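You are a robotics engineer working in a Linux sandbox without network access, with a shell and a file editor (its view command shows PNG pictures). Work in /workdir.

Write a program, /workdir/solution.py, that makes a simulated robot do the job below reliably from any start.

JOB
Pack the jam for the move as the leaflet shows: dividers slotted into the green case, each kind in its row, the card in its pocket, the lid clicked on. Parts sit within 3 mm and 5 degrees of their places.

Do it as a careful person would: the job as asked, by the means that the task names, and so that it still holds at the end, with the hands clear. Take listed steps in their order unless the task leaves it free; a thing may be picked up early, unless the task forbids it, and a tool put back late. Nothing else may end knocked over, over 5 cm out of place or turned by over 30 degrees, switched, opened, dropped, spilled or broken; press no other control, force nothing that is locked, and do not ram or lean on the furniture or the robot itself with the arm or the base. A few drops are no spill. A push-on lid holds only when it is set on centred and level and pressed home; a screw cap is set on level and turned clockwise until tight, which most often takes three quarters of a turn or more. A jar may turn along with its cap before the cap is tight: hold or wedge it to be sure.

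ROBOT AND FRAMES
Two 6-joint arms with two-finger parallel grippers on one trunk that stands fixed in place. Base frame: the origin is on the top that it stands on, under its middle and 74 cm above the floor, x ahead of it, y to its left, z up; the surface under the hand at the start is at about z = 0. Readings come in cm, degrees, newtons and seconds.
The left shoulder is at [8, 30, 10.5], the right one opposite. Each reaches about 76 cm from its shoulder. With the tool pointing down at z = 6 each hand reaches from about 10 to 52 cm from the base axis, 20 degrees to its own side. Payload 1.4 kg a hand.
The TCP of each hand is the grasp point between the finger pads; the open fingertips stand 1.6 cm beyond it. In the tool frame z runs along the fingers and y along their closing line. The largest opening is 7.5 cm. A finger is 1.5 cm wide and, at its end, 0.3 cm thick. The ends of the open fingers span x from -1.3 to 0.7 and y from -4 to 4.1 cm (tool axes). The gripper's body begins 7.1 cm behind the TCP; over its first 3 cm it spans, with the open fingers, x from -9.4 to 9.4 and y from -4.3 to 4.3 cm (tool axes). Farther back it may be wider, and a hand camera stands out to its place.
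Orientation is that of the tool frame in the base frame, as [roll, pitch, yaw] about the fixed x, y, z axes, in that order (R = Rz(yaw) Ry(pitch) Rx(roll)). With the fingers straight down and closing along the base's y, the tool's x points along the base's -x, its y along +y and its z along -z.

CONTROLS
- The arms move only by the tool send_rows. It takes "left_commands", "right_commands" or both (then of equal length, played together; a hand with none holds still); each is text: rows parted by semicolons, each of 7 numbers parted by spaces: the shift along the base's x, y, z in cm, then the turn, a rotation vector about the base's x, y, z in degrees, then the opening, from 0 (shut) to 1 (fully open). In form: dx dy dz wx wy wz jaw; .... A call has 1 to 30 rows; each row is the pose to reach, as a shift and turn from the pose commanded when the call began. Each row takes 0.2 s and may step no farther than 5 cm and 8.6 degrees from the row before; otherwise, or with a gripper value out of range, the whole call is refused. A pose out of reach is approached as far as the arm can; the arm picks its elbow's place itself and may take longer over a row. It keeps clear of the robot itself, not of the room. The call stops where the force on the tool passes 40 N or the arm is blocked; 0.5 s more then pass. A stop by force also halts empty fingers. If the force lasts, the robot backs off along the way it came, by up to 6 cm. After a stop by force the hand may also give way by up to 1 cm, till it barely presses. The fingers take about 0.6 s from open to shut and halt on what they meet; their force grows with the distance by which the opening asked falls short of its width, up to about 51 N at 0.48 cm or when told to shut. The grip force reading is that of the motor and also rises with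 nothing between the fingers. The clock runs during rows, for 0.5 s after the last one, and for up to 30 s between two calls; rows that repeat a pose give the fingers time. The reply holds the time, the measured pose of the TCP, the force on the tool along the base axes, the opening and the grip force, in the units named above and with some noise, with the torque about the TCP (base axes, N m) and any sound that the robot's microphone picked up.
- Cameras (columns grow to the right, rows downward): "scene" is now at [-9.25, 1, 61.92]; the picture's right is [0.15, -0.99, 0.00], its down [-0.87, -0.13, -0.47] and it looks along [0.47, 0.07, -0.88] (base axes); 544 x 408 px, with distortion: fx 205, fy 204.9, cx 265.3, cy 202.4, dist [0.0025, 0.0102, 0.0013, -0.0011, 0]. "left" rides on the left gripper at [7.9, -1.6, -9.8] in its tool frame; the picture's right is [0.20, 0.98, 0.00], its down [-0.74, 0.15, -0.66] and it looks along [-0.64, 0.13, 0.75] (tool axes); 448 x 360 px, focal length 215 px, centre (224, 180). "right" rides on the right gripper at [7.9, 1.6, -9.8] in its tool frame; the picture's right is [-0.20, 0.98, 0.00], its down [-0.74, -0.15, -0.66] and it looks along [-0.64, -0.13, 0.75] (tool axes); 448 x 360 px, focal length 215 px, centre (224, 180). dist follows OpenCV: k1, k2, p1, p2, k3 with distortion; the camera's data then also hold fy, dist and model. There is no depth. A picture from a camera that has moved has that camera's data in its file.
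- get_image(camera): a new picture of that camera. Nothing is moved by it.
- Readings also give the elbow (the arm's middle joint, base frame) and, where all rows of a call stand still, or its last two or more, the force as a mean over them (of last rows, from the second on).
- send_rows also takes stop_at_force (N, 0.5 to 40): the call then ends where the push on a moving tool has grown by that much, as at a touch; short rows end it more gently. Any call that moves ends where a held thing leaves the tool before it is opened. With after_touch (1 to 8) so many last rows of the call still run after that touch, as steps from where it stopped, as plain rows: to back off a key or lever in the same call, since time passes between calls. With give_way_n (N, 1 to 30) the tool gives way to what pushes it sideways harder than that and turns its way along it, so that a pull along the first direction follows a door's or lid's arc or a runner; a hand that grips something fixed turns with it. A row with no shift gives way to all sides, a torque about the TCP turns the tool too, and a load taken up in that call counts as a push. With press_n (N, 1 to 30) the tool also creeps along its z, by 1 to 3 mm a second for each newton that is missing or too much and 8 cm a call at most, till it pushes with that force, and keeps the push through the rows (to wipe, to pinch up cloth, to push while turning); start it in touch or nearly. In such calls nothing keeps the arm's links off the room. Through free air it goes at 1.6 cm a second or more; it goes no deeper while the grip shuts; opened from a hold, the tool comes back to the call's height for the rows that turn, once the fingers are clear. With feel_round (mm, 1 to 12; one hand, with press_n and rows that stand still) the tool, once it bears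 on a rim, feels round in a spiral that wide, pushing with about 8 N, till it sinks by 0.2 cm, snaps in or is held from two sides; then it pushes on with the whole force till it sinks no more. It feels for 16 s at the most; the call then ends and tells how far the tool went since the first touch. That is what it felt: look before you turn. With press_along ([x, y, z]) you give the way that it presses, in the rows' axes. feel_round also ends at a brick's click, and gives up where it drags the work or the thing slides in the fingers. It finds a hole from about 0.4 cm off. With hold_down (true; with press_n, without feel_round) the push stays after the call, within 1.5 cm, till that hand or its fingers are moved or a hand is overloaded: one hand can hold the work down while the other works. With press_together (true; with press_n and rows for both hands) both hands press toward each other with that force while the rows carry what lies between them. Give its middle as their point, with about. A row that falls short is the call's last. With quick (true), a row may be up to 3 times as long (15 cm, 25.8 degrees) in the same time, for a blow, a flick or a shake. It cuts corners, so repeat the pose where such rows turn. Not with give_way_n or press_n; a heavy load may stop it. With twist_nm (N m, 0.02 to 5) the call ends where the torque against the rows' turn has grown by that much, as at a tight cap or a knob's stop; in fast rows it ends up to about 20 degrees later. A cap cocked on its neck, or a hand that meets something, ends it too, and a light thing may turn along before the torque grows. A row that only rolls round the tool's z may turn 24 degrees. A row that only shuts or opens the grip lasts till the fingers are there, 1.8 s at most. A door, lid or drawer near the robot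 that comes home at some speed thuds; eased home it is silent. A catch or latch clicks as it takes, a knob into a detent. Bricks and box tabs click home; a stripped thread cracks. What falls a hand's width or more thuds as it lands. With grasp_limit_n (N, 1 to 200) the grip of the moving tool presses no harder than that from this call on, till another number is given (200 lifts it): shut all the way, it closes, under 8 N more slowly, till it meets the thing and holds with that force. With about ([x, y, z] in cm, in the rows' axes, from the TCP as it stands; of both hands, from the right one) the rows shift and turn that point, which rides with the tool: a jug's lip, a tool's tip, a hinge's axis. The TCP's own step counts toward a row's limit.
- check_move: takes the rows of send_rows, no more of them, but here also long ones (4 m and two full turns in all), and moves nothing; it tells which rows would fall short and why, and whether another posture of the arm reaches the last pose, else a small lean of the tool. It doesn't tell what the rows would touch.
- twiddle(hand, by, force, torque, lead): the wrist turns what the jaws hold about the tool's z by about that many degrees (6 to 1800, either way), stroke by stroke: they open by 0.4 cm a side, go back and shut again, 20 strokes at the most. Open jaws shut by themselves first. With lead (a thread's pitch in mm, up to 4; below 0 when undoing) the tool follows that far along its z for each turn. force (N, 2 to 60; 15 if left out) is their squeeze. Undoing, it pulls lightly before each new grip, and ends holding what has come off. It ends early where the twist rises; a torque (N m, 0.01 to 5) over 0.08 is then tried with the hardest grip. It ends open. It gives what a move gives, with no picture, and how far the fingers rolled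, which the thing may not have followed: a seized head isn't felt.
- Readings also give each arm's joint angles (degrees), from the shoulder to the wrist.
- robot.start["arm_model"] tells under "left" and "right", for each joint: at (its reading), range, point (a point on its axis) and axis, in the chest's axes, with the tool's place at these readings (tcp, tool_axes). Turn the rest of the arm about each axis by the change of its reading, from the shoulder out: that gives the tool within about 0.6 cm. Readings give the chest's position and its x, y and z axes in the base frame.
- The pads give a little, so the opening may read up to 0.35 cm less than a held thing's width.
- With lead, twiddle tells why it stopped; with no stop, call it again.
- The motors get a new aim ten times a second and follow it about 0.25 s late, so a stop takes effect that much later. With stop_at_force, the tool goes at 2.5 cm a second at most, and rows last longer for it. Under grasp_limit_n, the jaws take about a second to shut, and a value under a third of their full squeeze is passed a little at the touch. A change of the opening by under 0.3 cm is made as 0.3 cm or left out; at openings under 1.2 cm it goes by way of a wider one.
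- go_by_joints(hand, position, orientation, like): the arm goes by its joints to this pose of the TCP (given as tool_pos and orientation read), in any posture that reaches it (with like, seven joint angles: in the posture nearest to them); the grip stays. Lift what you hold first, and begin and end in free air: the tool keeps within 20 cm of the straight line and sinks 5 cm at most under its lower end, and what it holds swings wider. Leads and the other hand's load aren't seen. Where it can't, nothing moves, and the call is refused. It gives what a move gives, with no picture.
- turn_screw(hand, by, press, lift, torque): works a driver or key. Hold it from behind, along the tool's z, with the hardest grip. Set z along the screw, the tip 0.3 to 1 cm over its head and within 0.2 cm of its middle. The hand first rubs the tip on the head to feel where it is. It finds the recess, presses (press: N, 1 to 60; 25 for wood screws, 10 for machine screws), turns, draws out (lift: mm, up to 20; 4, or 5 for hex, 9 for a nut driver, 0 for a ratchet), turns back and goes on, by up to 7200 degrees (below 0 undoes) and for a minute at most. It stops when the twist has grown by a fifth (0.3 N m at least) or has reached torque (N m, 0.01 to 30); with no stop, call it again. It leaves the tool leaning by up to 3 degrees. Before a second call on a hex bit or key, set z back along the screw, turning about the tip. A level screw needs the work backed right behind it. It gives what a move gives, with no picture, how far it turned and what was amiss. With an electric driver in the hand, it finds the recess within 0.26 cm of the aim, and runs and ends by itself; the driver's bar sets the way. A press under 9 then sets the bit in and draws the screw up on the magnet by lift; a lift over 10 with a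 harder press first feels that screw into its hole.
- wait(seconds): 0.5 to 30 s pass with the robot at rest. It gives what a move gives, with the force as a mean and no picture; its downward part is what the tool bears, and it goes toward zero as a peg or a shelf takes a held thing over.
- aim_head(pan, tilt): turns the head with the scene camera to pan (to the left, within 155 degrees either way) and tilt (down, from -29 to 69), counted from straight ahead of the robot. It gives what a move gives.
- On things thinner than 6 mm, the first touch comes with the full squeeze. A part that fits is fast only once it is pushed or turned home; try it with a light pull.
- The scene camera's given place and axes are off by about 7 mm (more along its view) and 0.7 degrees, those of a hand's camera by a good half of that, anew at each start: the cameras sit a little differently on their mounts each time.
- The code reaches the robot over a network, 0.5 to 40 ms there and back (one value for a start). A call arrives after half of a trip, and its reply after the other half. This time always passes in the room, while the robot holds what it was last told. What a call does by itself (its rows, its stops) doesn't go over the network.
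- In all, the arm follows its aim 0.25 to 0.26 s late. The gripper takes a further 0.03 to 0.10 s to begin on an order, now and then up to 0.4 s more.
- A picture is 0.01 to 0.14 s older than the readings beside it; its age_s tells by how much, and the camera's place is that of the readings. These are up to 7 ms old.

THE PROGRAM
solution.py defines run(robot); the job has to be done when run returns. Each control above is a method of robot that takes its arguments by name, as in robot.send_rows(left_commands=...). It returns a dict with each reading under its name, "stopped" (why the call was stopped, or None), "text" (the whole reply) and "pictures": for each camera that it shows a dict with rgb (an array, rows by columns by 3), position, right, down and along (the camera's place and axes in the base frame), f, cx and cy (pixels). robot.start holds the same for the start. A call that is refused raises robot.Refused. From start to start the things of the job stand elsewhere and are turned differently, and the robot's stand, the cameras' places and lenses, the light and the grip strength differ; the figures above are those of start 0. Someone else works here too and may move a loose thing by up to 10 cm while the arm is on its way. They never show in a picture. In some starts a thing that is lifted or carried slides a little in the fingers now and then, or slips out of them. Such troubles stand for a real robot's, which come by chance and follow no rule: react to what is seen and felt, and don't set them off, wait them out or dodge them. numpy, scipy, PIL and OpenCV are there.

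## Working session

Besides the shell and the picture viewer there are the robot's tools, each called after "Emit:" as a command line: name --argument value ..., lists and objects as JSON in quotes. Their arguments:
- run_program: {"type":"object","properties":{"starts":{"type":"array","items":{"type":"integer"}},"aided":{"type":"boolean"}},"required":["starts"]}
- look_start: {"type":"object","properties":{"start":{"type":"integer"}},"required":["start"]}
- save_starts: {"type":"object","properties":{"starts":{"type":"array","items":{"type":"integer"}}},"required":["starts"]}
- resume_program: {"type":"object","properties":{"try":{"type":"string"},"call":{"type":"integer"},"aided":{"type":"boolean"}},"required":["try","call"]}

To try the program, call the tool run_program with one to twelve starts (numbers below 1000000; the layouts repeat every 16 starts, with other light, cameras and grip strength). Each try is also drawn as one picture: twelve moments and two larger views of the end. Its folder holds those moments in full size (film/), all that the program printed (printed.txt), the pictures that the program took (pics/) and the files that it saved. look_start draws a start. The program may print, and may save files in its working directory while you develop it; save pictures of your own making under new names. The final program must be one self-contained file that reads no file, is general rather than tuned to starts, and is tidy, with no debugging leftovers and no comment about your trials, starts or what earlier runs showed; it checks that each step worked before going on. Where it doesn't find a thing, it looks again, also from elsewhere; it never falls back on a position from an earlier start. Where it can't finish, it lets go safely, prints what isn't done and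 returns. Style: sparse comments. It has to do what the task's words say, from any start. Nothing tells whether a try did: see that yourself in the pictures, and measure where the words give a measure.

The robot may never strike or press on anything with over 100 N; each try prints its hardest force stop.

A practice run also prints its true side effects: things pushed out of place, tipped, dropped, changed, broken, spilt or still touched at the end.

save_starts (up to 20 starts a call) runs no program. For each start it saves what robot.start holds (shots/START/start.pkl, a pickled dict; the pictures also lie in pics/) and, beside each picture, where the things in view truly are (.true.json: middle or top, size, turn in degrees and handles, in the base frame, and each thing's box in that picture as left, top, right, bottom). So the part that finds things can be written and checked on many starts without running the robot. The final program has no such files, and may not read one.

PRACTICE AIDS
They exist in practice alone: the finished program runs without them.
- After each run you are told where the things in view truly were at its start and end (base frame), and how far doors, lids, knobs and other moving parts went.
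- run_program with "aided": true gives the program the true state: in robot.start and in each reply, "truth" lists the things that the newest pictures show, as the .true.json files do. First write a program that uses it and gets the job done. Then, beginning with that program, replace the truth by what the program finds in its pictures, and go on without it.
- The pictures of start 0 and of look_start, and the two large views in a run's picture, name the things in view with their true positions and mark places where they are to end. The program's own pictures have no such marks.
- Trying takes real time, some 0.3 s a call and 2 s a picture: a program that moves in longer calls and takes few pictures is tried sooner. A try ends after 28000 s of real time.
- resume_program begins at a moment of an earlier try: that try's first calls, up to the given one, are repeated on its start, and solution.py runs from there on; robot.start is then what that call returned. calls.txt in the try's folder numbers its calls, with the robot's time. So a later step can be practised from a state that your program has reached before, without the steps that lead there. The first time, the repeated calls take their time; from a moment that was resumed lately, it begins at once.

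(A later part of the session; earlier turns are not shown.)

```bash
cd /workdir && cat src/survey.py src/strays.py
```

```text
    # The scene camera

    def scene_pictures(self):
        pictures = []
        for pan in (50, -50, 0):
            self.note(self.robot.aim_head(pan=pan, tilt=58))
            pictures.append(self.picture('scene'))
            pictures[-1].T = pictures[-1].T @ self.head
            self.mask_arms(pictures[-1])
        return pictures

    def mask_arms(self, pic):
        cube = np.array([(x, y, z) for x in (-1, 1) for y in (-1, 1) for z in (-1, 1)]) * 0.75
        pieces = [([UP * 2], 5), ([UP * 2, (-10, 0, 35)], 2.5)]
        for arm in self.arms:
            hand, radii, links, thickness = arm.spheres(arm.q, arm.width)
            pieces += [([arm.chain.base + UP * 3, links[0]], thickness), (links[:5], thickness),
                       (links[5:10], thickness), ([links[9], hand[radii.argmax()]], thickness), (hand, 2)]
        for centres, radius in pieces:
            points = apply(inv(pic.T), (np.array(centres)[:, None] + cube * radius).reshape(-1, 3))
            if points[:, 2].min() > 3:
                pic.hide(points, 1)

    def table_grid(self, step):
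        x, y = np.meshgrid(np.arange(*self.DEPTH, step), np.arange(-90, 90, step), indexing='ij')
        return np.stack([x, y, 0 * x], -1)

    def plan_view(self, pictures, key, grid):
        """A colour at the grid's points: the mean of the pictures that show them, else nan."""
        total = count = 0
        for pic in pictures:
            uv = pic.pixels(grid)
            seen = pic.shows(uv)
            total, count = total + key(pic.sample(uv)) * seen, count + seen
        return np.where(count > 0, total / np.maximum(count, 1), np.nan)

    def find_table(self, pictures):
        """Its sides are where the wood ends; the leaflet's foot is a straight step from wood to pale card."""
        grid = self.table_grid(0.5)
        wood = np.nan_to_num(self.plan_view(pictures, lambda c: ramp(chroma(c)[1], -0.13, -0.22), grid), nan=0.5)
        across = cv2.blur(wood, (80, 1))
        step = cv2.blur(np.roll(across, 3, 0) - np.roll(across, -3, 0), (1, 3))
        i, j = np.unravel_index(np.where(np.abs(grid[..., 0] - 48) < 13, step, -1).argmax(), step.shape)
        sides = np.convolve(wood[i + 4:i + 16].mean(0), np.r_[[1] * 10, [-1] * 89, [1] * 10], 'same')
        j = np.where(np.abs(np.arange(len(sides)) - j) < 40, sides, -np.inf).argmax()
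        self.leaflet = grid[i, j, 0] - 0.5, grid[i, j, 1], 23.0
        tint, span = self.plan_view(pictures, lambda c: chroma(c)[1], grid), 2 * self.WIDTH
        step = np.clip(np.nan_to_num(tint[:, 6:] - tint[:, :-6]), -0.12, 0.12).mean(0)
        self.sides = grid[0, 3 + (step[span:] - step[:-span]).argmax(), 1] + np.array([0, self.WIDTH])

    def on_table(self, points, margin=0.0):
        limits = np.c_[self.DEPTH, self.sides]
        return ((points[..., :2] > limits[0] + margin) & (points[..., :2] < limits[1] - margin)).all(-1)

    def in_the_open(self, pic, points):
        """Whether points are over the table and not behind the leaflet."""
        x, y, half = self.leaflet
        foot = pic.on_plane(pic.pixels(points), 0.0)
        behind = (points[..., 0] > x - 2) & (np.abs(points[..., 1] - y) < half - 3 + 0.15 * (foot[..., 0] - x))
        return self.on_table(points) & ~behind

    def seeds(self, pictures, key, height, size):
        grid = self.table_grid(0.5) + UP * height
        amount = np.nan_to_num(self.plan_view(pictures, key, grid)) * self.in_the_open(pictures[-1], grid)
        amount = cv2.GaussianBlur(amount, (0, 0), size)
        for _ in range(3):
            point = grid.reshape(-1, 3)[amount.argmax()]
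            amount *= norm(grid - point) > 8
            yield point[:2]

    def without_known(self, pictures):
        """The pictures with everything masked that has been accounted for."""
        pictures = [copy.deepcopy(pic) for pic in pictures]
        for pic in pictures:
            for thing in self.present():
                points = apply(inv(pic.T) @ thing.T, np.vstack([skin(block) for block in thing.bulk]))
                if points[:, 2].min() > 10 and thing is not self.rack:
                    pic.hide(points, 1)
        return pictures

    def best_view(self, pictures, thing):
        views = [p.pixels(apply(thing.T, thing.skin)) for p in pictures]
        return pictures[np.argmax([p.shows(uv, 10).sum() - norm(uv - p.centre).mean() / 300
                                   for p, uv in zip(pictures, views)])]

    def hidden(self, pictures, thing):
        pic = self.best_view(pictures, thing)
        return pic.shows(pic.pixels(apply(thing.T, thing.skin))).mean() < 0.9

    def gone(self, pictures, thing):
        pic = self.best_view(pictures, thing)
        score = self.search(pic, thing, thing.T, 1.5, 0.3, (-3, 0, 3))[0]
        return score < self.MARKS[thing.name][-1] and not self.hidden(pictures, thing)

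    def seek(self, pictures, thing):
        """Finds an upright thing where its colour shows, or near where it was last."""
        key, height, size, period, enough = self.MARKS[thing.name]
        last, turns, best = thing.T, np.arange(0, period, 7.5), (enough, None)
        pictures = self.without_known(pictures)
        seeds = list(self.seeds(pictures, key, height, size))
        if thing.seen:
            seeds += [last[:2, 3] + (x, y) for x in (-8, 0, 8) for y in (-8, 0, 8)]
            turns = heading(last) + np.arange(-45, 46, 7.5)
        for seed in seeds:
            thing.stand(flat(*seed), (1, 1, 4))
            pic = self.best_view(pictures, thing)
            spot = self.search(pic, thing, thing.T, 4.2, 0.6, turns, 30)[1]
            score, spot = self.search(pic, thing, spot, 0.9, 0.3, np.arange(-6, 7, 2), 30)
            if score > best[0]:
                best = score, spot @ flat(*self.scene_fit(pic, thing, spot).x)
        thing.stand(last if best[1] is None else best[1], (0.7, 0.7, 3))
        thing.known = best[1] is not None
        thing.seen |= thing.known

    def scene_fit(self, pic, thing, spot):
        def place(y):
            return inv(pic.T) @ spot @ flat(*y)

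        return Fit(pic, lambda y, _: self.outlines(pic, thing, place(y)), place, np.diag([0.3, 0.3, 16]), (3, 2))

    def pocket_evidence(self, pic):
        """For each side of the case, how much green shows where a pocket would stand out."""
        pocket = np.array([(x, y, z) for x in range(-3, 4) for y, z in ((-10.6, 2.8), (-10.5, 1.5), (-10.2, 2.9))])
        T, evidence = inv(pic.T) @ self.case.T, np.zeros(4)
        for side in range(4):
            uv = pic.project(apply(T @ flat(0, 0, 90 * side), pocket))
            bare = np.isinf(self.case.shapes[0].depth(T @ flat(0, 0, 90 * side + 180), pic.rays(uv)))
            evidence[side] = ((green(pic.sample(uv[:, None])[:, 0]) - 0.55) * (bare & pic.shows(uv))).sum()
        return evidence

    def turn_to_pocket(self, evidence):
        self.pocket = self.pocket + evidence
        self.belief.x[self.case.slot[2]] += 90 * self.pocket.argmax()
        self.pocket = np.roll(self.pocket, -self.pocket.argmax())

    def calibrate_head(self, pictures):
        """How the scene camera sits on the head, from the case as the hands have measured it."""
        x, prior = np.zeros(6), np.diag([0.7, 0.7, 1.2, 0.7, 0.7, 0.7]) ** 2
        for pic in pictures:
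            def place(y):
                return inv(pic.T @ twist(x + y)) @ self.case.T

            fit = Fit(pic, lambda y, _: self.outlines(pic, self.case, place(y)), place, prior, (10, 6, 3, 2))
            if fit.share > 0.5:
                x, prior = x + fit.x, fit.cov + np.diag([0.1] * 3 + [0.15] * 3) ** 2
        return twist(x)

    def cap_scores(self, pic, key, grid):
        """How much each point looks like the middle of a cap that ends on its far side."""
        image = key(pic.rgb).astype(np.float32)
        away = (grid - pic.T[:3, 3]) * [1, 1, 0]
        away /= norm(away)[..., None] + 1e-6
        side = np.cross(UP, away)

        def ring(radius, angles):
            uv = [pic.pixels(grid + radius * (np.cos(a) * away + np.sin(a) * side)) for a in np.radians(angles)]
            seen = np.array([pic.shows(u) for u in uv])
            total = (np.array([pic.sample(u, image) for u in uv]) * seen).sum(0)
            return total / np.maximum(seen.sum(0), 1), seen.mean(0)

        inside, seen = ring(1.65, range(0, 360, 30))
        outside, seen_outside = ring(2.85, range(-100, 101, 25))
        return (0.8 * inside + 0.2 * ring(0, [0])[0] - outside) * (seen > 0.7) * (seen_outside > 0.6)

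    def find_jars(self, pictures):
        grid = self.table_grid(0.4) + UP * JAR_TOP
        allowed = self.in_the_open(pictures[-1], grid)
        for thing in [self.case] + self.plates:
            if thing in self.present():
                allowed &= distance(grid - UP * 4.5, thing.T, thing.bulk[0]) > 1.5
        for name, key in KINDS.items():
            score = np.max([self.cap_scores(pic, key, grid) for pic in pictures], 0) * allowed
            for jar in sorted((j for j in self.jars if j.name == name and not j.carrier), key=lambda j: not j.seen):
                if not jar.seen and score.max() > 0.75:
                    jar.stand(flat(*grid.reshape(-1, 3)[score.argmax(), :2]), (0.8, 0.8, 1))
                    jar.seen = True
                away = norm(grid[..., :2] - jar.xy)
                if jar.known and not self.hidden(pictures, jar) and (score * (away < 2)).max() < 0.5:
                    jar.lose()
                score *= (away > 4.4) | (not jar.known)

    def find_case(self, pictures):
        self.seek(pictures, self.case)
        if self.case.known:
            self.turn_to_pocket(sum(self.pocket_evidence(pic) for pic in pictures))

    def survey(self, pictures):
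        """Checks the things that are known and seeks those that must be upright."""
        stocked = any(plate.carrier is self.rack for plate in self.plates)
        for thing in [self.case] + [self.rack] * stocked + [self.lid] * (not self.lid.carrier):
            if thing.known and self.gone(pictures, thing):
                thing.lose()
            if not (thing.known or thing is self.lid and thing.seen):
                self.seek(pictures, thing)
        self.find_jars(pictures[-3:])
        self.find_jars(pictures)
        for thing in self.jars:
            if not thing.seen:
                self.seek(pictures, thing)


# ---------------------------------------------------------------- things that lie in any pose

# Colours as logarithms of red / green, blue / green and brightness, less those of the table: mean and spread.
TINTS = {'wood': (0, 0, -0.05, 0.035, 0.06, 0.35), 'shade': (0.06, -0.1, -0.8, 0.06, 0.14, 0.5),
         'white': (-0.16, 0.23, -0.4, 0.07, 0.07, 0.6), 'veil': (-0.12, 0.15, 0.05, 0.04, 0.07, 0.2),
         'green': (-0.66, 0.14, -1.1, 0.22, 0.09, 0.6), 'blue': (-0.5, 0.65, -1.1, 0.19, 0.13, 0.55),
         'card': (0.6, 0.17, -0.7, 0.32, 0.15, 0.55),
         'cherry jam': (0.5, 0.13, -1.15, 0.28, 0.15, 0.4), 'cherry cap': (0.77, 0.23, -0.5, 0.24, 0.08, 0.4),
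         'peach jam': (0.28, -0.7, -0.6, 0.08, 0.33, 0.4), 'peach cap': (0.02, -0.72, -0.2, 0.07, 0.28, 0.38),
         'fig jam': (0.14, 0.18, -1.1, 0.1, 0.16, 0.42), 'fig cap': (0.16, 0.78, -0.5, 0.09, 0.15, 0.4)}
PAINTS = {'case': [{'green': 1}], 'rack': [], 'white divider': [{'white': 1}], 'blue divider': [{'blue': 1}],
          'card': [{'card': 0.8, 'white': 0.2}], 'lid': [{'green': 1}, {'veil': 0.7, 'white': 0.3}],
          **{name: [{name[:-3] + 'jam': 0.8, 'white': 0.2}, {name[:-3] + 'cap': 1, 'white': 0.01}] for name in KINDS}}


def patch(xs, zs):
    return np.array([(x, 0, z) for x in xs for z in zs])


def climb(score, T, keeps, spreads, free, lever):
    """Improves poses by random steps in the `free` base axes, and keeps ever fewer of them."""
    random, T = np.random.default_rng(0), T[:, None]
    for keep, spread in zip(keeps, spreads):
        scores = score(T.reshape(-1, 4, 4)).reshape(T.shape[:2])
        best = np.argsort(-scores.max(1))[:int(keep)]
        found = T[best, scores[best].argmax(1)]
        steps = random.normal(size=(max(12, 200 // len(best)), 6)) * spread * free
        steps *= random.random(steps.shape) < 0.6
        steps[0] = 0
        turns = Rotation.from_rotvec(steps[:, 3:] / lever).as_matrix()
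        T = pose(turns @ found[:, None, :3, :3], found[:, None, :3, 3] + steps[:, :3])
    return found


class Stray:
    """Finds the pose of a lost thing that explains most of its colours in pictures from several sides."""
    SPACINGS, STEP, SPAN, HEIGHT = (1.5, 0.8, 0.4), 0.5, 20, 14

    # What tells top from bottom: slots, print, cap. A colour, its points, and the turns that look alike.
    TELLTALES = {'white divider': (lambda c: -pale(c), patch((-2.95, 2.95), np.linspace(2.6, 4.1, 6)), 180),
                 'blue divider': (lambda c: -blue(c), patch((-2.95, 2.95), np.linspace(0.3, 1.8, 6)), 180),
                 'card': (ink, patch(np.linspace(-2.2, 2.2, 15), np.linspace(5.2, 5.9, 4)), 90)}

    def __init__(self, world, thing, spot, pictures):
        self.world, self.thing, self.spot = world, thing, spot
        self.centred, self.lever = pose(p=-thing.middle), max(thing.bulk[0][0], 3.5)
        self.surfaces = []
        for spacing in self.SPACINGS:
            parts = [part for shape in thing.shapes for part in shape.surface(spacing)]
            points, normals = map(np.vstack, zip(*parts))
            self.surfaces.append((points - thing.middle, normals,
                                  np.concatenate([[i] * len(part[0]) for i, part in enumerate(parts)])))
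        self.views = [view for view in map(self.evidence, pictures) if view]
        axes = [np.arange(c - self.SPAN, c + self.SPAN, self.STEP) for c in spot]
        self.grid = np.stack(np.meshgrid(*axes, np.arange(-1.5, self.HEIGHT, self.STEP), indexing='ij'), -1)
        self.room = world.room(self.grid, [world.case]).astype(np.float32)
        if thing in world.plates:
            self.room = np.maximum(self.room, np.minimum(world.room(self.grid, [world.case, world.rack]), 0))

    def evidence(self, pic):
        """How much more each pixel looks like each part than like what is known there, and the depth of that."""
        world, uv = self.world, np.stack(np.meshgrid(*map(np.arange, pic.size)), -1)
        rays, foot = pic.rays(uv[::2, ::2]).reshape(-1, 3), pic.on_plane(uv, 0.0)
        clutter = (~world.in_the_open(pic, foot - [1.5, 0, 0]) | ~world.on_table(foot, 1.5)
                   | (np.abs(np.abs(foot[..., :2]) - np.abs(world.arms[0].chain.base[:2])) < (5, 12)).all(-1))
        front, covers = np.full(uv.shape[:2], 1e3, np.float32), {}
        for thing in world.present():
            for shape in thing.shapes if norm(thing.xy - self.spot) < 45 else []:
                depth = np.minimum(shape.depth(inv(pic.T) @ thing.T, rays), 1e3).astype(np.float32)
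                depth = cv2.resize(depth.reshape(uv[::2, ::2].shape[:2]), pic.size, interpolation=cv2.INTER_NEAREST)
                covers[thing.name] = np.minimum(covers.get(thing.name, 1e3), cv2.erode(depth, np.ones((7, 7))))
                front = front if shape.clear else np.minimum(front, depth)
        shown = pic.shows(uv) & (norm(foot[..., :2] - self.spot) < 35)
        bare = shown & ~clutter & (np.min([front, *covers.values()], 0) == 1e3)
        if bare.sum() < 300:
            return None
        colour = np.dstack(chroma(pic.rgb) + (np.log(pic.rgb + 6).mean(-1),))
        colour -= np.median(colour[bare], 0)
        like = {name: np.exp(-0.5 * norm((colour - tint[:3]) / tint[3:]) ** 2) / np.prod(tint[3:])
                for name, tint in TINTS.items()}

        def parts(name):
            return np.array([sum(like[tint] * share for tint, share in paint.items()) for paint in PAINTS[name]])

        own = parts(self.thing.name)
        known = like['wood'] + 0.1 * like['shade'] + clutter * (3 * like['white'] + like['veil'] + 0.4 * own.sum(0))
        known += sum((depth < 1e3) * parts(name).sum(0) for name, depth in covers.items())
        gain = ((own - known) / (own.sum(0) + known + 1) * shown).astype(np.float32)
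        scale = pic.f[0] / norm(np.r_[self.spot, 3] - pic.T[:3, 3])
        maps = [np.vstack([np.dstack([cv2.GaussianBlur(g, (0, 0), 0.25 * spacing * scale) * shown, front])
                           for g in gain]) for spacing in self.SPACINGS]
        return pic, maps

    def gains(self, view, P, part, level):
        """The evidence at points in a view's camera frame, and whether it tells anything."""
        pic, maps = view
        uv = np.clip(pic.project(P), 0, pic.size - 1) + np.multiply.outer(part, (0, pic.size[1]))
        gain, front = np.moveaxis(pic.sample(uv, maps[level]), -1, 0)
        return gain, (P[..., 2] < front + 0.6) & (P[..., 2] > 4) & (gain != 0)

    def explained(self, T, level):
        """Pixels that the thing explains with its middle at poses T, and pixels that it covers."""
        (points, normals, part), total = self.surfaces[level], np.zeros((2, len(T)))
        for view in self.views:
            C = inv(view[0].T) @ T
            P = apply(C, points)
            gain, seen = self.gains(view, P, part, level)
            facing = np.maximum(inv(C)[:, :3, 3] @ normals.T - (points * normals).sum(1), 0)
            area = seen * facing * view[0].f[0] ** 2 / np.maximum(P[..., 2], 4) ** 3
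            total += (gain * area).sum(1), area.sum(1)
        return total

    def score(self, T, level):
        """As explained, but less where the thing would float or be inside another."""
        cells = np.rint((apply(T, self.surfaces[0][0]) - self.grid[0, 0, 0]) / self.STEP).astype(int)
        room = self.room[tuple(np.moveaxis(np.clip(cells, 0, np.array(self.room.shape) - 1), -1, 0))]
        odd = 3 * np.maximum(-room - 0.2, 0).mean(1) + 0.15 * np.maximum(room.min(1) - 0.7, 0)
        odd += 0.3 * np.maximum(T[:, 2, 3] - 10, 0) + ~self.world.on_table(T[:, :3, 3])
        gain, area = self.explained(T, level)
        return gain - odd * area

    def guesses(self, count=15000):
        """Poses that put some point of the thing where the views agree on its colour."""
        random, (points, normals, part) = np.random.default_rng(0), self.surfaces[1]
        grid = self.grid.reshape(len(self.grid), -1, 3)
        votes = np.zeros(grid.shape[:2])
        for view in self.views:
            gain, seen = self.gains(view, apply(inv(view[0].T), grid), part.max() * (self.thing.name != 'lid'), 2)
            votes += np.maximum(gain, -0.3) * seen * (1 if view[0].arm else 0.3)
        weights = np.maximum(votes.ravel() * (self.room.ravel() > -0.4), 0) ** 3 + 1e-9
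        marks = points[part == part.max() * (self.thing.name != 'lid')]
        R = Rotation.from_quat(random.normal(size=(count, 4))).as_matrix()
        level = spin(2, random.uniform(0, 360, count)) @ spin(0, random.choice(self.rests(), count))
        R = np.where((tilt(R) < (50 if self.thing is self.world.lid else 180))[:, None, None], R, level)
        R[::2] = level[::2]
        return (pose(R, grid.reshape(-1, 3)[random.choice(len(weights), count, p=weights / weights.sum())])
                @ pose(p=-marks[random.integers(len(marks), size=count)]))

    def rests(self):
        """The turns about its x by which the thing can rest."""
        return [0] if self.thing is self.world.lid else [0, 90, 180] if self.thing in self.world.jars else [0, 90, -90]

    def improve(self, T, level, keep, free=1):
        spreads = np.geomspace(0.7, 0.2, 10) * self.SPACINGS[level]
        return climb(lambda T: self.score(T, level), T, np.geomspace(*keep, 10), spreads, free, self.lever)

    def rest(self, T):
        """The best pose to be had by sliding poses T about on their level."""
        for level in (1, 2):
            T = self.improve(T, level, (6, 1), (1, 1, 0, 0, 0, 1))
        return T[0]

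    def search(self, seats):
        """The best pose, one at rest or in a seat if that does nearly as well; its carrier and its merit."""
        thing, case = self.thing, self.world.case
        seated = np.reshape([carrier.T @ local for carrier, local in seats], (-1, 4, 4)) @ inv(self.centred)
        T = self.guesses()
        for level, keep in enumerate([(400, 60), (60, 12), (10, 2)]):
            T = self.improve(np.vstack([T, seated]), level, keep)
        bonus = 1.03 if thing is self.world.lid else 1.12
        options = [(T[0], T[0], Table, 1.0)]
        for turn in (90, -90) if thing in self.world.plates else self.rests():
            R = spin(2, np.arange(0, 360, 5)) @ spin(0, turn)
            height = -apply(pose(R[0]), thing.skin - thing.middle)[:, 2].min()
            inside = distance(T[0, :3, 3], case.T, case.bulk[0]) < -0.5
            rest = self.rest(pose(R, np.r_[T[0, :2, 3], height + FLOOR * inside]))
            options.append((rest, rest, Table if turn or inside else None, bonus))
        if seats:
            rest = self.rest(seated)
            off = norm(gap(rest, seated) * [1, 1, 1, 0, 0, 0.15 * (thing not in self.world.jars)])
            if off.min() < 1.2:
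                i = off.argmin()
                options.append((rest, seated[i], seats[i][0], 1.13 if thing.name in KINDS else 1.3))
        seen, T, carriers, bonus = zip(*options)
        best = (self.score(np.array(seen), 2) * bonus).argmax()
        gain, area = self.score(seen[best][None], 2)[0], self.explained(seen[best][None], 2)[1, 0]
        return T[best] @ self.centred, carriers[best], gain / (area + 1000)

    def right_way_up(self, views):
        """The turn of a plate about its middle that agrees with views (picture, pose); one on edge is upright."""
        key, points, step = self.TELLTALES[self.thing.name]
        turns = pose(spin(1, np.arange(0, 360, step)), self.thing.middle) @ self.centred
        if abs(views[0][1][2, 1]) < 0.35 and tilt(views[0][1] @ turns).min() < 30:
            return turns[tilt(views[0][1] @ turns).argmin()]
        points = (points + patch(np.linspace(-0.45, 0.45, 7), [0])[:, None]).reshape(-1, 3)
        evidence = np.zeros(len(turns))
        for pic, T in views:
            uv = pic.pixels(apply(T @ turns, points)).reshape(len(turns), 7, -1, 2)
            seen = pic.shows(uv).all((0, 1))
            evidence += (key(pic.sample(uv)) * seen).sum(2).max(1)
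        return turns[evidence.argmax()]
```

```bash
cd /workdir; ls; ls src; wc -l src/*.py
```

```text
__pycache__
att.py
brief.sh
build.sh
crop.py
debug.txt
dev.py
e1.py
e2.py
ed.py
eps.py
jar.py
lint.py
mont.py
old
pics
replay.py
runs
shots
show.py
solution.py
src
start0
t1.py
t10.py
t11.py
t12.py
t13.py
t14.py
t15.py
t16.py
t17.py
t18.py
t19.py
t2.py
t20.py
t21.py
t22.py
t23.py
t24.py
t25.py
t26.py
t27.py
t28.py
t29.py
t3.py
t30.py
t31.py
t32.py
t33.py
t34.py
t35.py
t36.py
t37.py
t38.py
t39.py
t4.py
t40.py
t41.py
t42.py
t43.py
t44.py
t45.py
t46.py
t47.py
t48.py
t49.py
t5.py
t50.py
t51.py
t52.py
t6.py
t7.py
t8.py
t9.py
v
arm.py
dbg.py
ex10.py
ex11.py
ex12.py
ex3.py
ex4.py
ex5.py
ex6.py
ex7.py
ex8.py
ex9.py
job.py
kin.py
strays.py
survey.py
things.py
vis.py
world.py
   295 src/arm.py
   124 src/dbg.py
    37 src/ex10.py
     1 src/ex11.py
    11 src/ex12.py
    43 src/ex3.py
    30 src/ex4.py
     8 src/ex5.py
    14 src/ex6.py
    19 src/ex7.py
    15 src/ex8.py
    23 src/ex9.py
   806 src/job.py
   140 src/kin.py
   193 src/strays.py
   200 src/survey.py
   126 src/things.py
   325 src/vis.py
   164 src/world.py
  2574 total
```

```bash
cd /workdir; ls runs/032_start47 | head -30; grep -n -E "SEEK|SURVEY|STRAY|LOCATED|lid" runs/032_start47/debug.txt | tail -60; cat runs/032_start47/printed.txt | tail
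```

```text
brief.txt
calls.txt
ckpt_123.pkl
ckpt_153.pkl
ckpt_184.pkl
ckpt_199.pkl
ckpt_233.pkl
ckpt_246.pkl
ckpt_262.pkl
ckpt_283.pkl
ckpt_320.pkl
ckpt_368.pkl
ckpt_417.pkl
ckpt_462.pkl
ckpt_497.pkl
ckpt_511.pkl
ckpt_545.pkl
ckpt_585.pkl
ckpt_60.pkl
ckpt_624.pkl
ckpt_659.pkl
ckpt_696.pkl
ckpt_721.pkl
ckpt_745.pkl
ckpt_769.pkl
ckpt_793.pkl
ckpt_92.pkl
debug.txt
film
film.png
1: SEEK case 0.00 True [36.04  2.1  74.07]
18: SEEK rack 0.00 True [ 37.7  -20.34  -7.38]
19: SEEK lid 0.00 False [0. 0. 0.]
135: SEEK lid 0.00 False [0. 0. 0.]
136: SEEK lid 0.00 False [0. 0. 0.]
137: SEEK lid 0.00 False [0. 0. 0.]
143: STRAY 233 card 0.81 [ 39.03 -19.12   2.59] [-0.04  1.    0.02] spot [ 37.62 -17.39] t=373
154:LOCATED 233 card (array([ 39. , -19.1,   2.6]), array([-0.,  1.,  0.]), 'table') | true [-0.63  0.32 -0.19] tilt 90/89
440: SEEK lid 0.00 False [0. 0. 0.]
441: SEEK lid 0.00 False [0. 0. 0.]
442: SEEK lid 0.00 False [0. 0. 0.]
448: STRAY 545 peach jar 0.64 [43.16 19.47  3.4 ] [0. 0. 1.] spot [43.85 19.4 ] t=842
449:LOCATED 545 peach jar (array([43.2, 19.5,  3.4]), array([0., 0., 1.]), None) | true [-0.96  0.33  0.  ] tilt 0/0
607:TROUBLE 696 the lid is not found
609: SEEK lid 0.00 False [0. 0. 0.]
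610: SEEK lid 0.00 False [0. 0. 0.]
611: SEEK lid 0.00 False [0. 0. 0.]
612:TROUBLE 721 the lid is not found
614: SEEK lid 0.00 False [0. 0. 0.]
615: SEEK lid 0.00 False [0. 0. 0.]
616: SEEK lid 0.00 False [0. 0. 0.]
617:TROUBLE 745 the lid is not found
619: SEEK lid 0.00 False [0. 0. 0.]
620: SEEK lid 0.00 False [0. 0. 0.]
621: SEEK lid 0.00 False [0. 0. 0.]
622:TROUBLE 769 the lid is not found
624: SEEK lid 0.00 False [0. 0. 0.]
625: SEEK lid 0.00 False [0. 0. 0.]
626: SEEK lid 0.00 False [0. 0. 0.]
627:TROUBLE 793 the lid is not found
629: SEEK lid 0.00 False [0. 0. 0.]
630: SEEK lid 0.00 False [0. 0. 0.]
631: SEEK lid 0.00 False [0. 0. 0.]
632:GIVE UP the lid is not found
GIVE UP the lid is not found
FINAL  w7 b2 w7 b4 f7 cj2 cj5 cj8 pj16 pj11 pj6 fj3 fj14 fj13 c4522
 2 drops 7 troubles
END t=1239/1345
```

```bash
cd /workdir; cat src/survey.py
```

```text
    # The scene camera

    def scene_pictures(self):
        pictures = []
        for pan in (50, -50, 0):
            self.note(self.robot.aim_head(pan=pan, tilt=58))
            pictures.append(self.picture('scene'))
            pictures[-1].T = pictures[-1].T @ self.head
            self.mask_arms(pictures[-1])
        return pictures

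    def mask_arms(self, pic):
        cube = np.array([(x, y, z) for x in (-1, 1) for y in (-1, 1) for z in (-1, 1)]) * 0.75
        pieces = [([UP * 2], 5), ([UP * 2, (-10, 0, 35)], 2.5)]
        for arm in self.arms:
            hand, radii, links, thickness = arm.spheres(arm.q, arm.width)
            pieces += [([arm.chain.base + UP * 3, links[0]], thickness), (links[:5], thickness),
                       (links[5:10], thickness), ([links[9], hand[radii.argmax()]], thickness), (hand, 2)]
        for centres, radius in pieces:
            points = apply(inv(pic.T), (np.array(centres)[:, None] + cube * radius).reshape(-1, 3))
            if points[:, 2].min() > 3:
                pic.hide(points, 1)

    def table_grid(self, step):
        x, y = np.meshgrid(np.arange(*self.DEPTH, step), np.arange(-90, 90, step), indexing='ij')
        return np.stack([x, y, 0 * x], -1)

    def plan_view(self, pictures, key, grid):
        """A colour at the grid's points: the mean of the pictures that show them, else nan."""
        total = count = 0
        for pic in pictures:
            uv = pic.pixels(grid)
            seen = pic.shows(uv)
            total, count = total + key(pic.sample(uv)) * seen, count + seen
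        return np.where(count > 0, total / np.maximum(count, 1), np.nan)

    def find_table(self, pictures):
        """Its sides are where the wood ends; the leaflet's foot is a straight step from wood to pale card."""
        grid = self.table_grid(0.5)
        wood = np.nan_to_num(self.plan_view(pictures, lambda c: ramp(chroma(c)[1], -0.13, -0.22), grid), nan=0.5)
        across = cv2.blur(wood, (80, 1))
        step = cv2.blur(np.roll(across, 3, 0) - np.roll(across, -3, 0), (1, 3))
        i, j = np.unravel_index(np.where(np.abs(grid[..., 0] - 48) < 13, step, -1).argmax(), step.shape)
        sides = np.convolve(wood[i + 4:i + 16].mean(0), np.r_[[1] * 10, [-1] * 89, [1] * 10], 'same')
        j = np.where(np.abs(np.arange(len(sides)) - j) < 40, sides, -np.inf).argmax()
        self.leaflet = grid[i, j, 0] - 0.5, grid[i, j, 1], 23.0
        tint, span = self.plan_view(pictures, lambda c: chroma(c)[1], grid), 2 * self.WIDTH
        step = np.clip(np.nan_to_num(tint[:, 6:] - tint[:, :-6]), -0.12, 0.12).mean(0)
        self.sides = grid[0, 3 + (step[span:] - step[:-span]).argmax(), 1] + np.array([0, self.WIDTH])

    def on_table(self, points, margin=0.0):
        limits = np.c_[self.DEPTH, self.sides]
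        return ((points[..., :2] > limits[0] + margin) & (points[..., :2] < limits[1] - margin)).all(-1)

    def in_the_open(self, pic, points):
        """Whether points are over the table and not behind the leaflet."""
        x, y, half = self.leaflet
        foot = pic.on_plane(pic.pixels(points), 0.0)
        behind = (points[..., 0] > x - 2) & (np.abs(points[..., 1] - y) < half - 3 + 0.15 * (foot[..., 0] - x))
        return self.on_table(points) & ~behind

    def seeds(self, pictures, key, height, size):
        grid = self.table_grid(0.5) + UP * height
        amount = np.nan_to_num(self.plan_view(pictures, key, grid)) * self.in_the_open(pictures[-1], grid)
        amount = cv2.GaussianBlur(amount, (0, 0), size)
        for _ in range(3):
            point = grid.reshape(-1, 3)[amount.argmax()]
            amount *= norm(grid - point) > 8
            yield point[:2]

    def without_known(self, pictures):
        """The pictures with everything masked that has been accounted for."""
        pictures = [copy.deepcopy(pic) for pic in pictures]
        for pic in pictures:
            for thing in self.present():
                points = apply(inv(pic.T) @ thing.T, np.vstack([skin(block) for block in thing.bulk]))
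                if points[:, 2].min() > 10 and thing is not self.rack:
                    pic.hide(points, 1)
        return pictures

    def best_view(self, pictures, thing):
        views = [p.pixels(apply(thing.T, thing.skin)) for p in pictures]
        return pictures[np.argmax([p.shows(uv, 10).sum() - norm(uv - p.centre).mean() / 300
                                   for p, uv in zip(pictures, views)])]

    def hidden(self, pictures, thing):
        pic = self.best_view(pictures, thing)
        return pic.shows(pic.pixels(apply(thing.T, thing.skin))).mean() < 0.9

    def gone(self, pictures, thing):
        pic = self.best_view(pictures, thing)
        score = self.search(pic, thing, thing.T, 1.5, 0.3, (-3, 0, 3))[0]
        return score < self.MARKS[thing.name][-1] and not self.hidden(pictures, thing)

    def seek(self, pictures, thing):
        """Finds an upright thing where its colour shows, or near where it was last."""
        key, height, size, period, enough = self.MARKS[thing.name]
        last, turns, best = thing.T, np.arange(0, period, 7.5), (enough, None)
        pictures = self.without_known(pictures)
        seeds = list(self.seeds(pictures, key, height, size))
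        if thing.seen:
            seeds += [last[:2, 3] + (x, y) for x in (-8, 0, 8) for y in (-8, 0, 8)]
            turns = heading(last) + np.arange(-45, 46, 7.5)
        for seed in seeds:
            thing.stand(flat(*seed), (1, 1, 4))
            pic = self.best_view(pictures, thing)
            spot = self.search(pic, thing, thing.T, 4.2, 0.6, turns, 30)[1]
            score, spot = self.search(pic, thing, spot, 0.9, 0.3, np.arange(-6, 7, 2), 30)
            if score > best[0]:
                best = score, spot @ flat(*self.scene_fit(pic, thing, spot).x)
        thing.stand(last if best[1] is None else best[1], (0.7, 0.7, 3))
        thing.known = best[1] is not None
        thing.seen |= thing.known

    def scene_fit(self, pic, thing, spot):
        def place(y):
            return inv(pic.T) @ spot @ flat(*y)

        return Fit(pic, lambda y, _: self.outlines(pic, thing, place(y)), place, np.diag([0.3, 0.3, 16]), (3, 2))

    def pocket_evidence(self, pic):
        """For each side of the case, how much green shows where a pocket would stand out."""
        pocket = np.array([(x, y, z) for x in range(-3, 4) for y, z in ((-10.6, 2.8), (-10.5, 1.5), (-10.2, 2.9))])
        T, evidence = inv(pic.T) @ self.case.T, np.zeros(4)
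        for side in range(4):
            uv = pic.project(apply(T @ flat(0, 0, 90 * side), pocket))
            bare = np.isinf(self.case.shapes[0].depth(T @ flat(0, 0, 90 * side + 180), pic.rays(uv)))
            evidence[side] = ((green(pic.sample(uv[:, None])[:, 0]) - 0.55) * (bare & pic.shows(uv))).sum()
        return evidence

    def turn_to_pocket(self, evidence):
        self.pocket = self.pocket + evidence
        self.belief.x[self.case.slot[2]] += 90 * self.pocket.argmax()
        self.pocket = np.roll(self.pocket, -self.pocket.argmax())

    def calibrate_head(self, pictures):
        """How the scene camera sits on the head, from the case as the hands have measured it."""
        x, prior = np.zeros(6), np.diag([0.7, 0.7, 1.2, 0.7, 0.7, 0.7]) ** 2
        for pic in pictures:
            def place(y):
                return inv(pic.T @ twist(x + y)) @ self.case.T

            fit = Fit(pic, lambda y, _: self.outlines(pic, self.case, place(y)), place, prior, (10, 6, 3, 2))
            if fit.share > 0.5:
                x, prior = x + fit.x, fit.cov + np.diag([0.1] * 3 + [0.15] * 3) ** 2
        return twist(x)

    def cap_scores(self, pic, key, grid):
        """How much each point looks like the middle of a cap that ends on its far side."""
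        image = key(pic.rgb).astype(np.float32)
        away = (grid - pic.T[:3, 3]) * [1, 1, 0]
        away /= norm(away)[..., None] + 1e-6
        side = np.cross(UP, away)

        def ring(radius, angles):
            uv = [pic.pixels(grid + radius * (np.cos(a) * away + np.sin(a) * side)) for a in np.radians(angles)]
            seen = np.array([pic.shows(u) for u in uv])
            total = (np.array([pic.sample(u, image) for u in uv]) * seen).sum(0)
            return total / np.maximum(seen.sum(0), 1), seen.mean(0)

        inside, seen = ring(1.65, range(0, 360, 30))
        outside, seen_outside = ring(2.85, range(-100, 101, 25))
        return (0.8 * inside + 0.2 * ring(0, [0])[0] - outside) * (seen > 0.7) * (seen_outside > 0.6)

    def find_jars(self, pictures):
        grid = self.table_grid(0.4) + UP * JAR_TOP
        allowed = self.in_the_open(pictures[-1], grid)
        for thing in [self.case] + self.plates:
            if thing in self.present():
                allowed &= distance(grid - UP * 4.5, thing.T, thing.bulk[0]) > 1.5
        for name, key in KINDS.items():
            score = np.max([self.cap_scores(pic, key, grid) for pic in pictures], 0) * allowed
            for jar in sorted((j for j in self.jars if j.name == name and not j.carrier), key=lambda j: not j.seen):
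                if not jar.seen and score.max() > 0.75:
                    jar.stand(flat(*grid.reshape(-1, 3)[score.argmax(), :2]), (0.8, 0.8, 1))
                    jar.seen = True
                away = norm(grid[..., :2] - jar.xy)
                if jar.known and not self.hidden(pictures, jar) and (score * (away < 2)).max() < 0.5:
                    jar.lose()
                score *= (away > 4.4) | (not jar.known)

    def find_case(self, pictures):
        self.seek(pictures, self.case)
        if self.case.known:
            self.turn_to_pocket(sum(self.pocket_evidence(pic) for pic in pictures))

    def survey(self, pictures):
        """Checks the things that are known and seeks those that must be upright."""
        stocked = any(plate.carrier is self.rack for plate in self.plates)
        for thing in [self.case] + [self.rack] * stocked + [self.lid] * (not self.lid.carrier):
            if thing.known and self.gone(pictures, thing):
                thing.lose()
            if not (thing.known or thing is self.lid and thing.seen):
                self.seek(pictures, thing)
        self.find_jars(pictures[-3:])
        self.find_jars(pictures)
        for thing in self.jars:
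            if not thing.seen:
                self.seek(pictures, thing)
```

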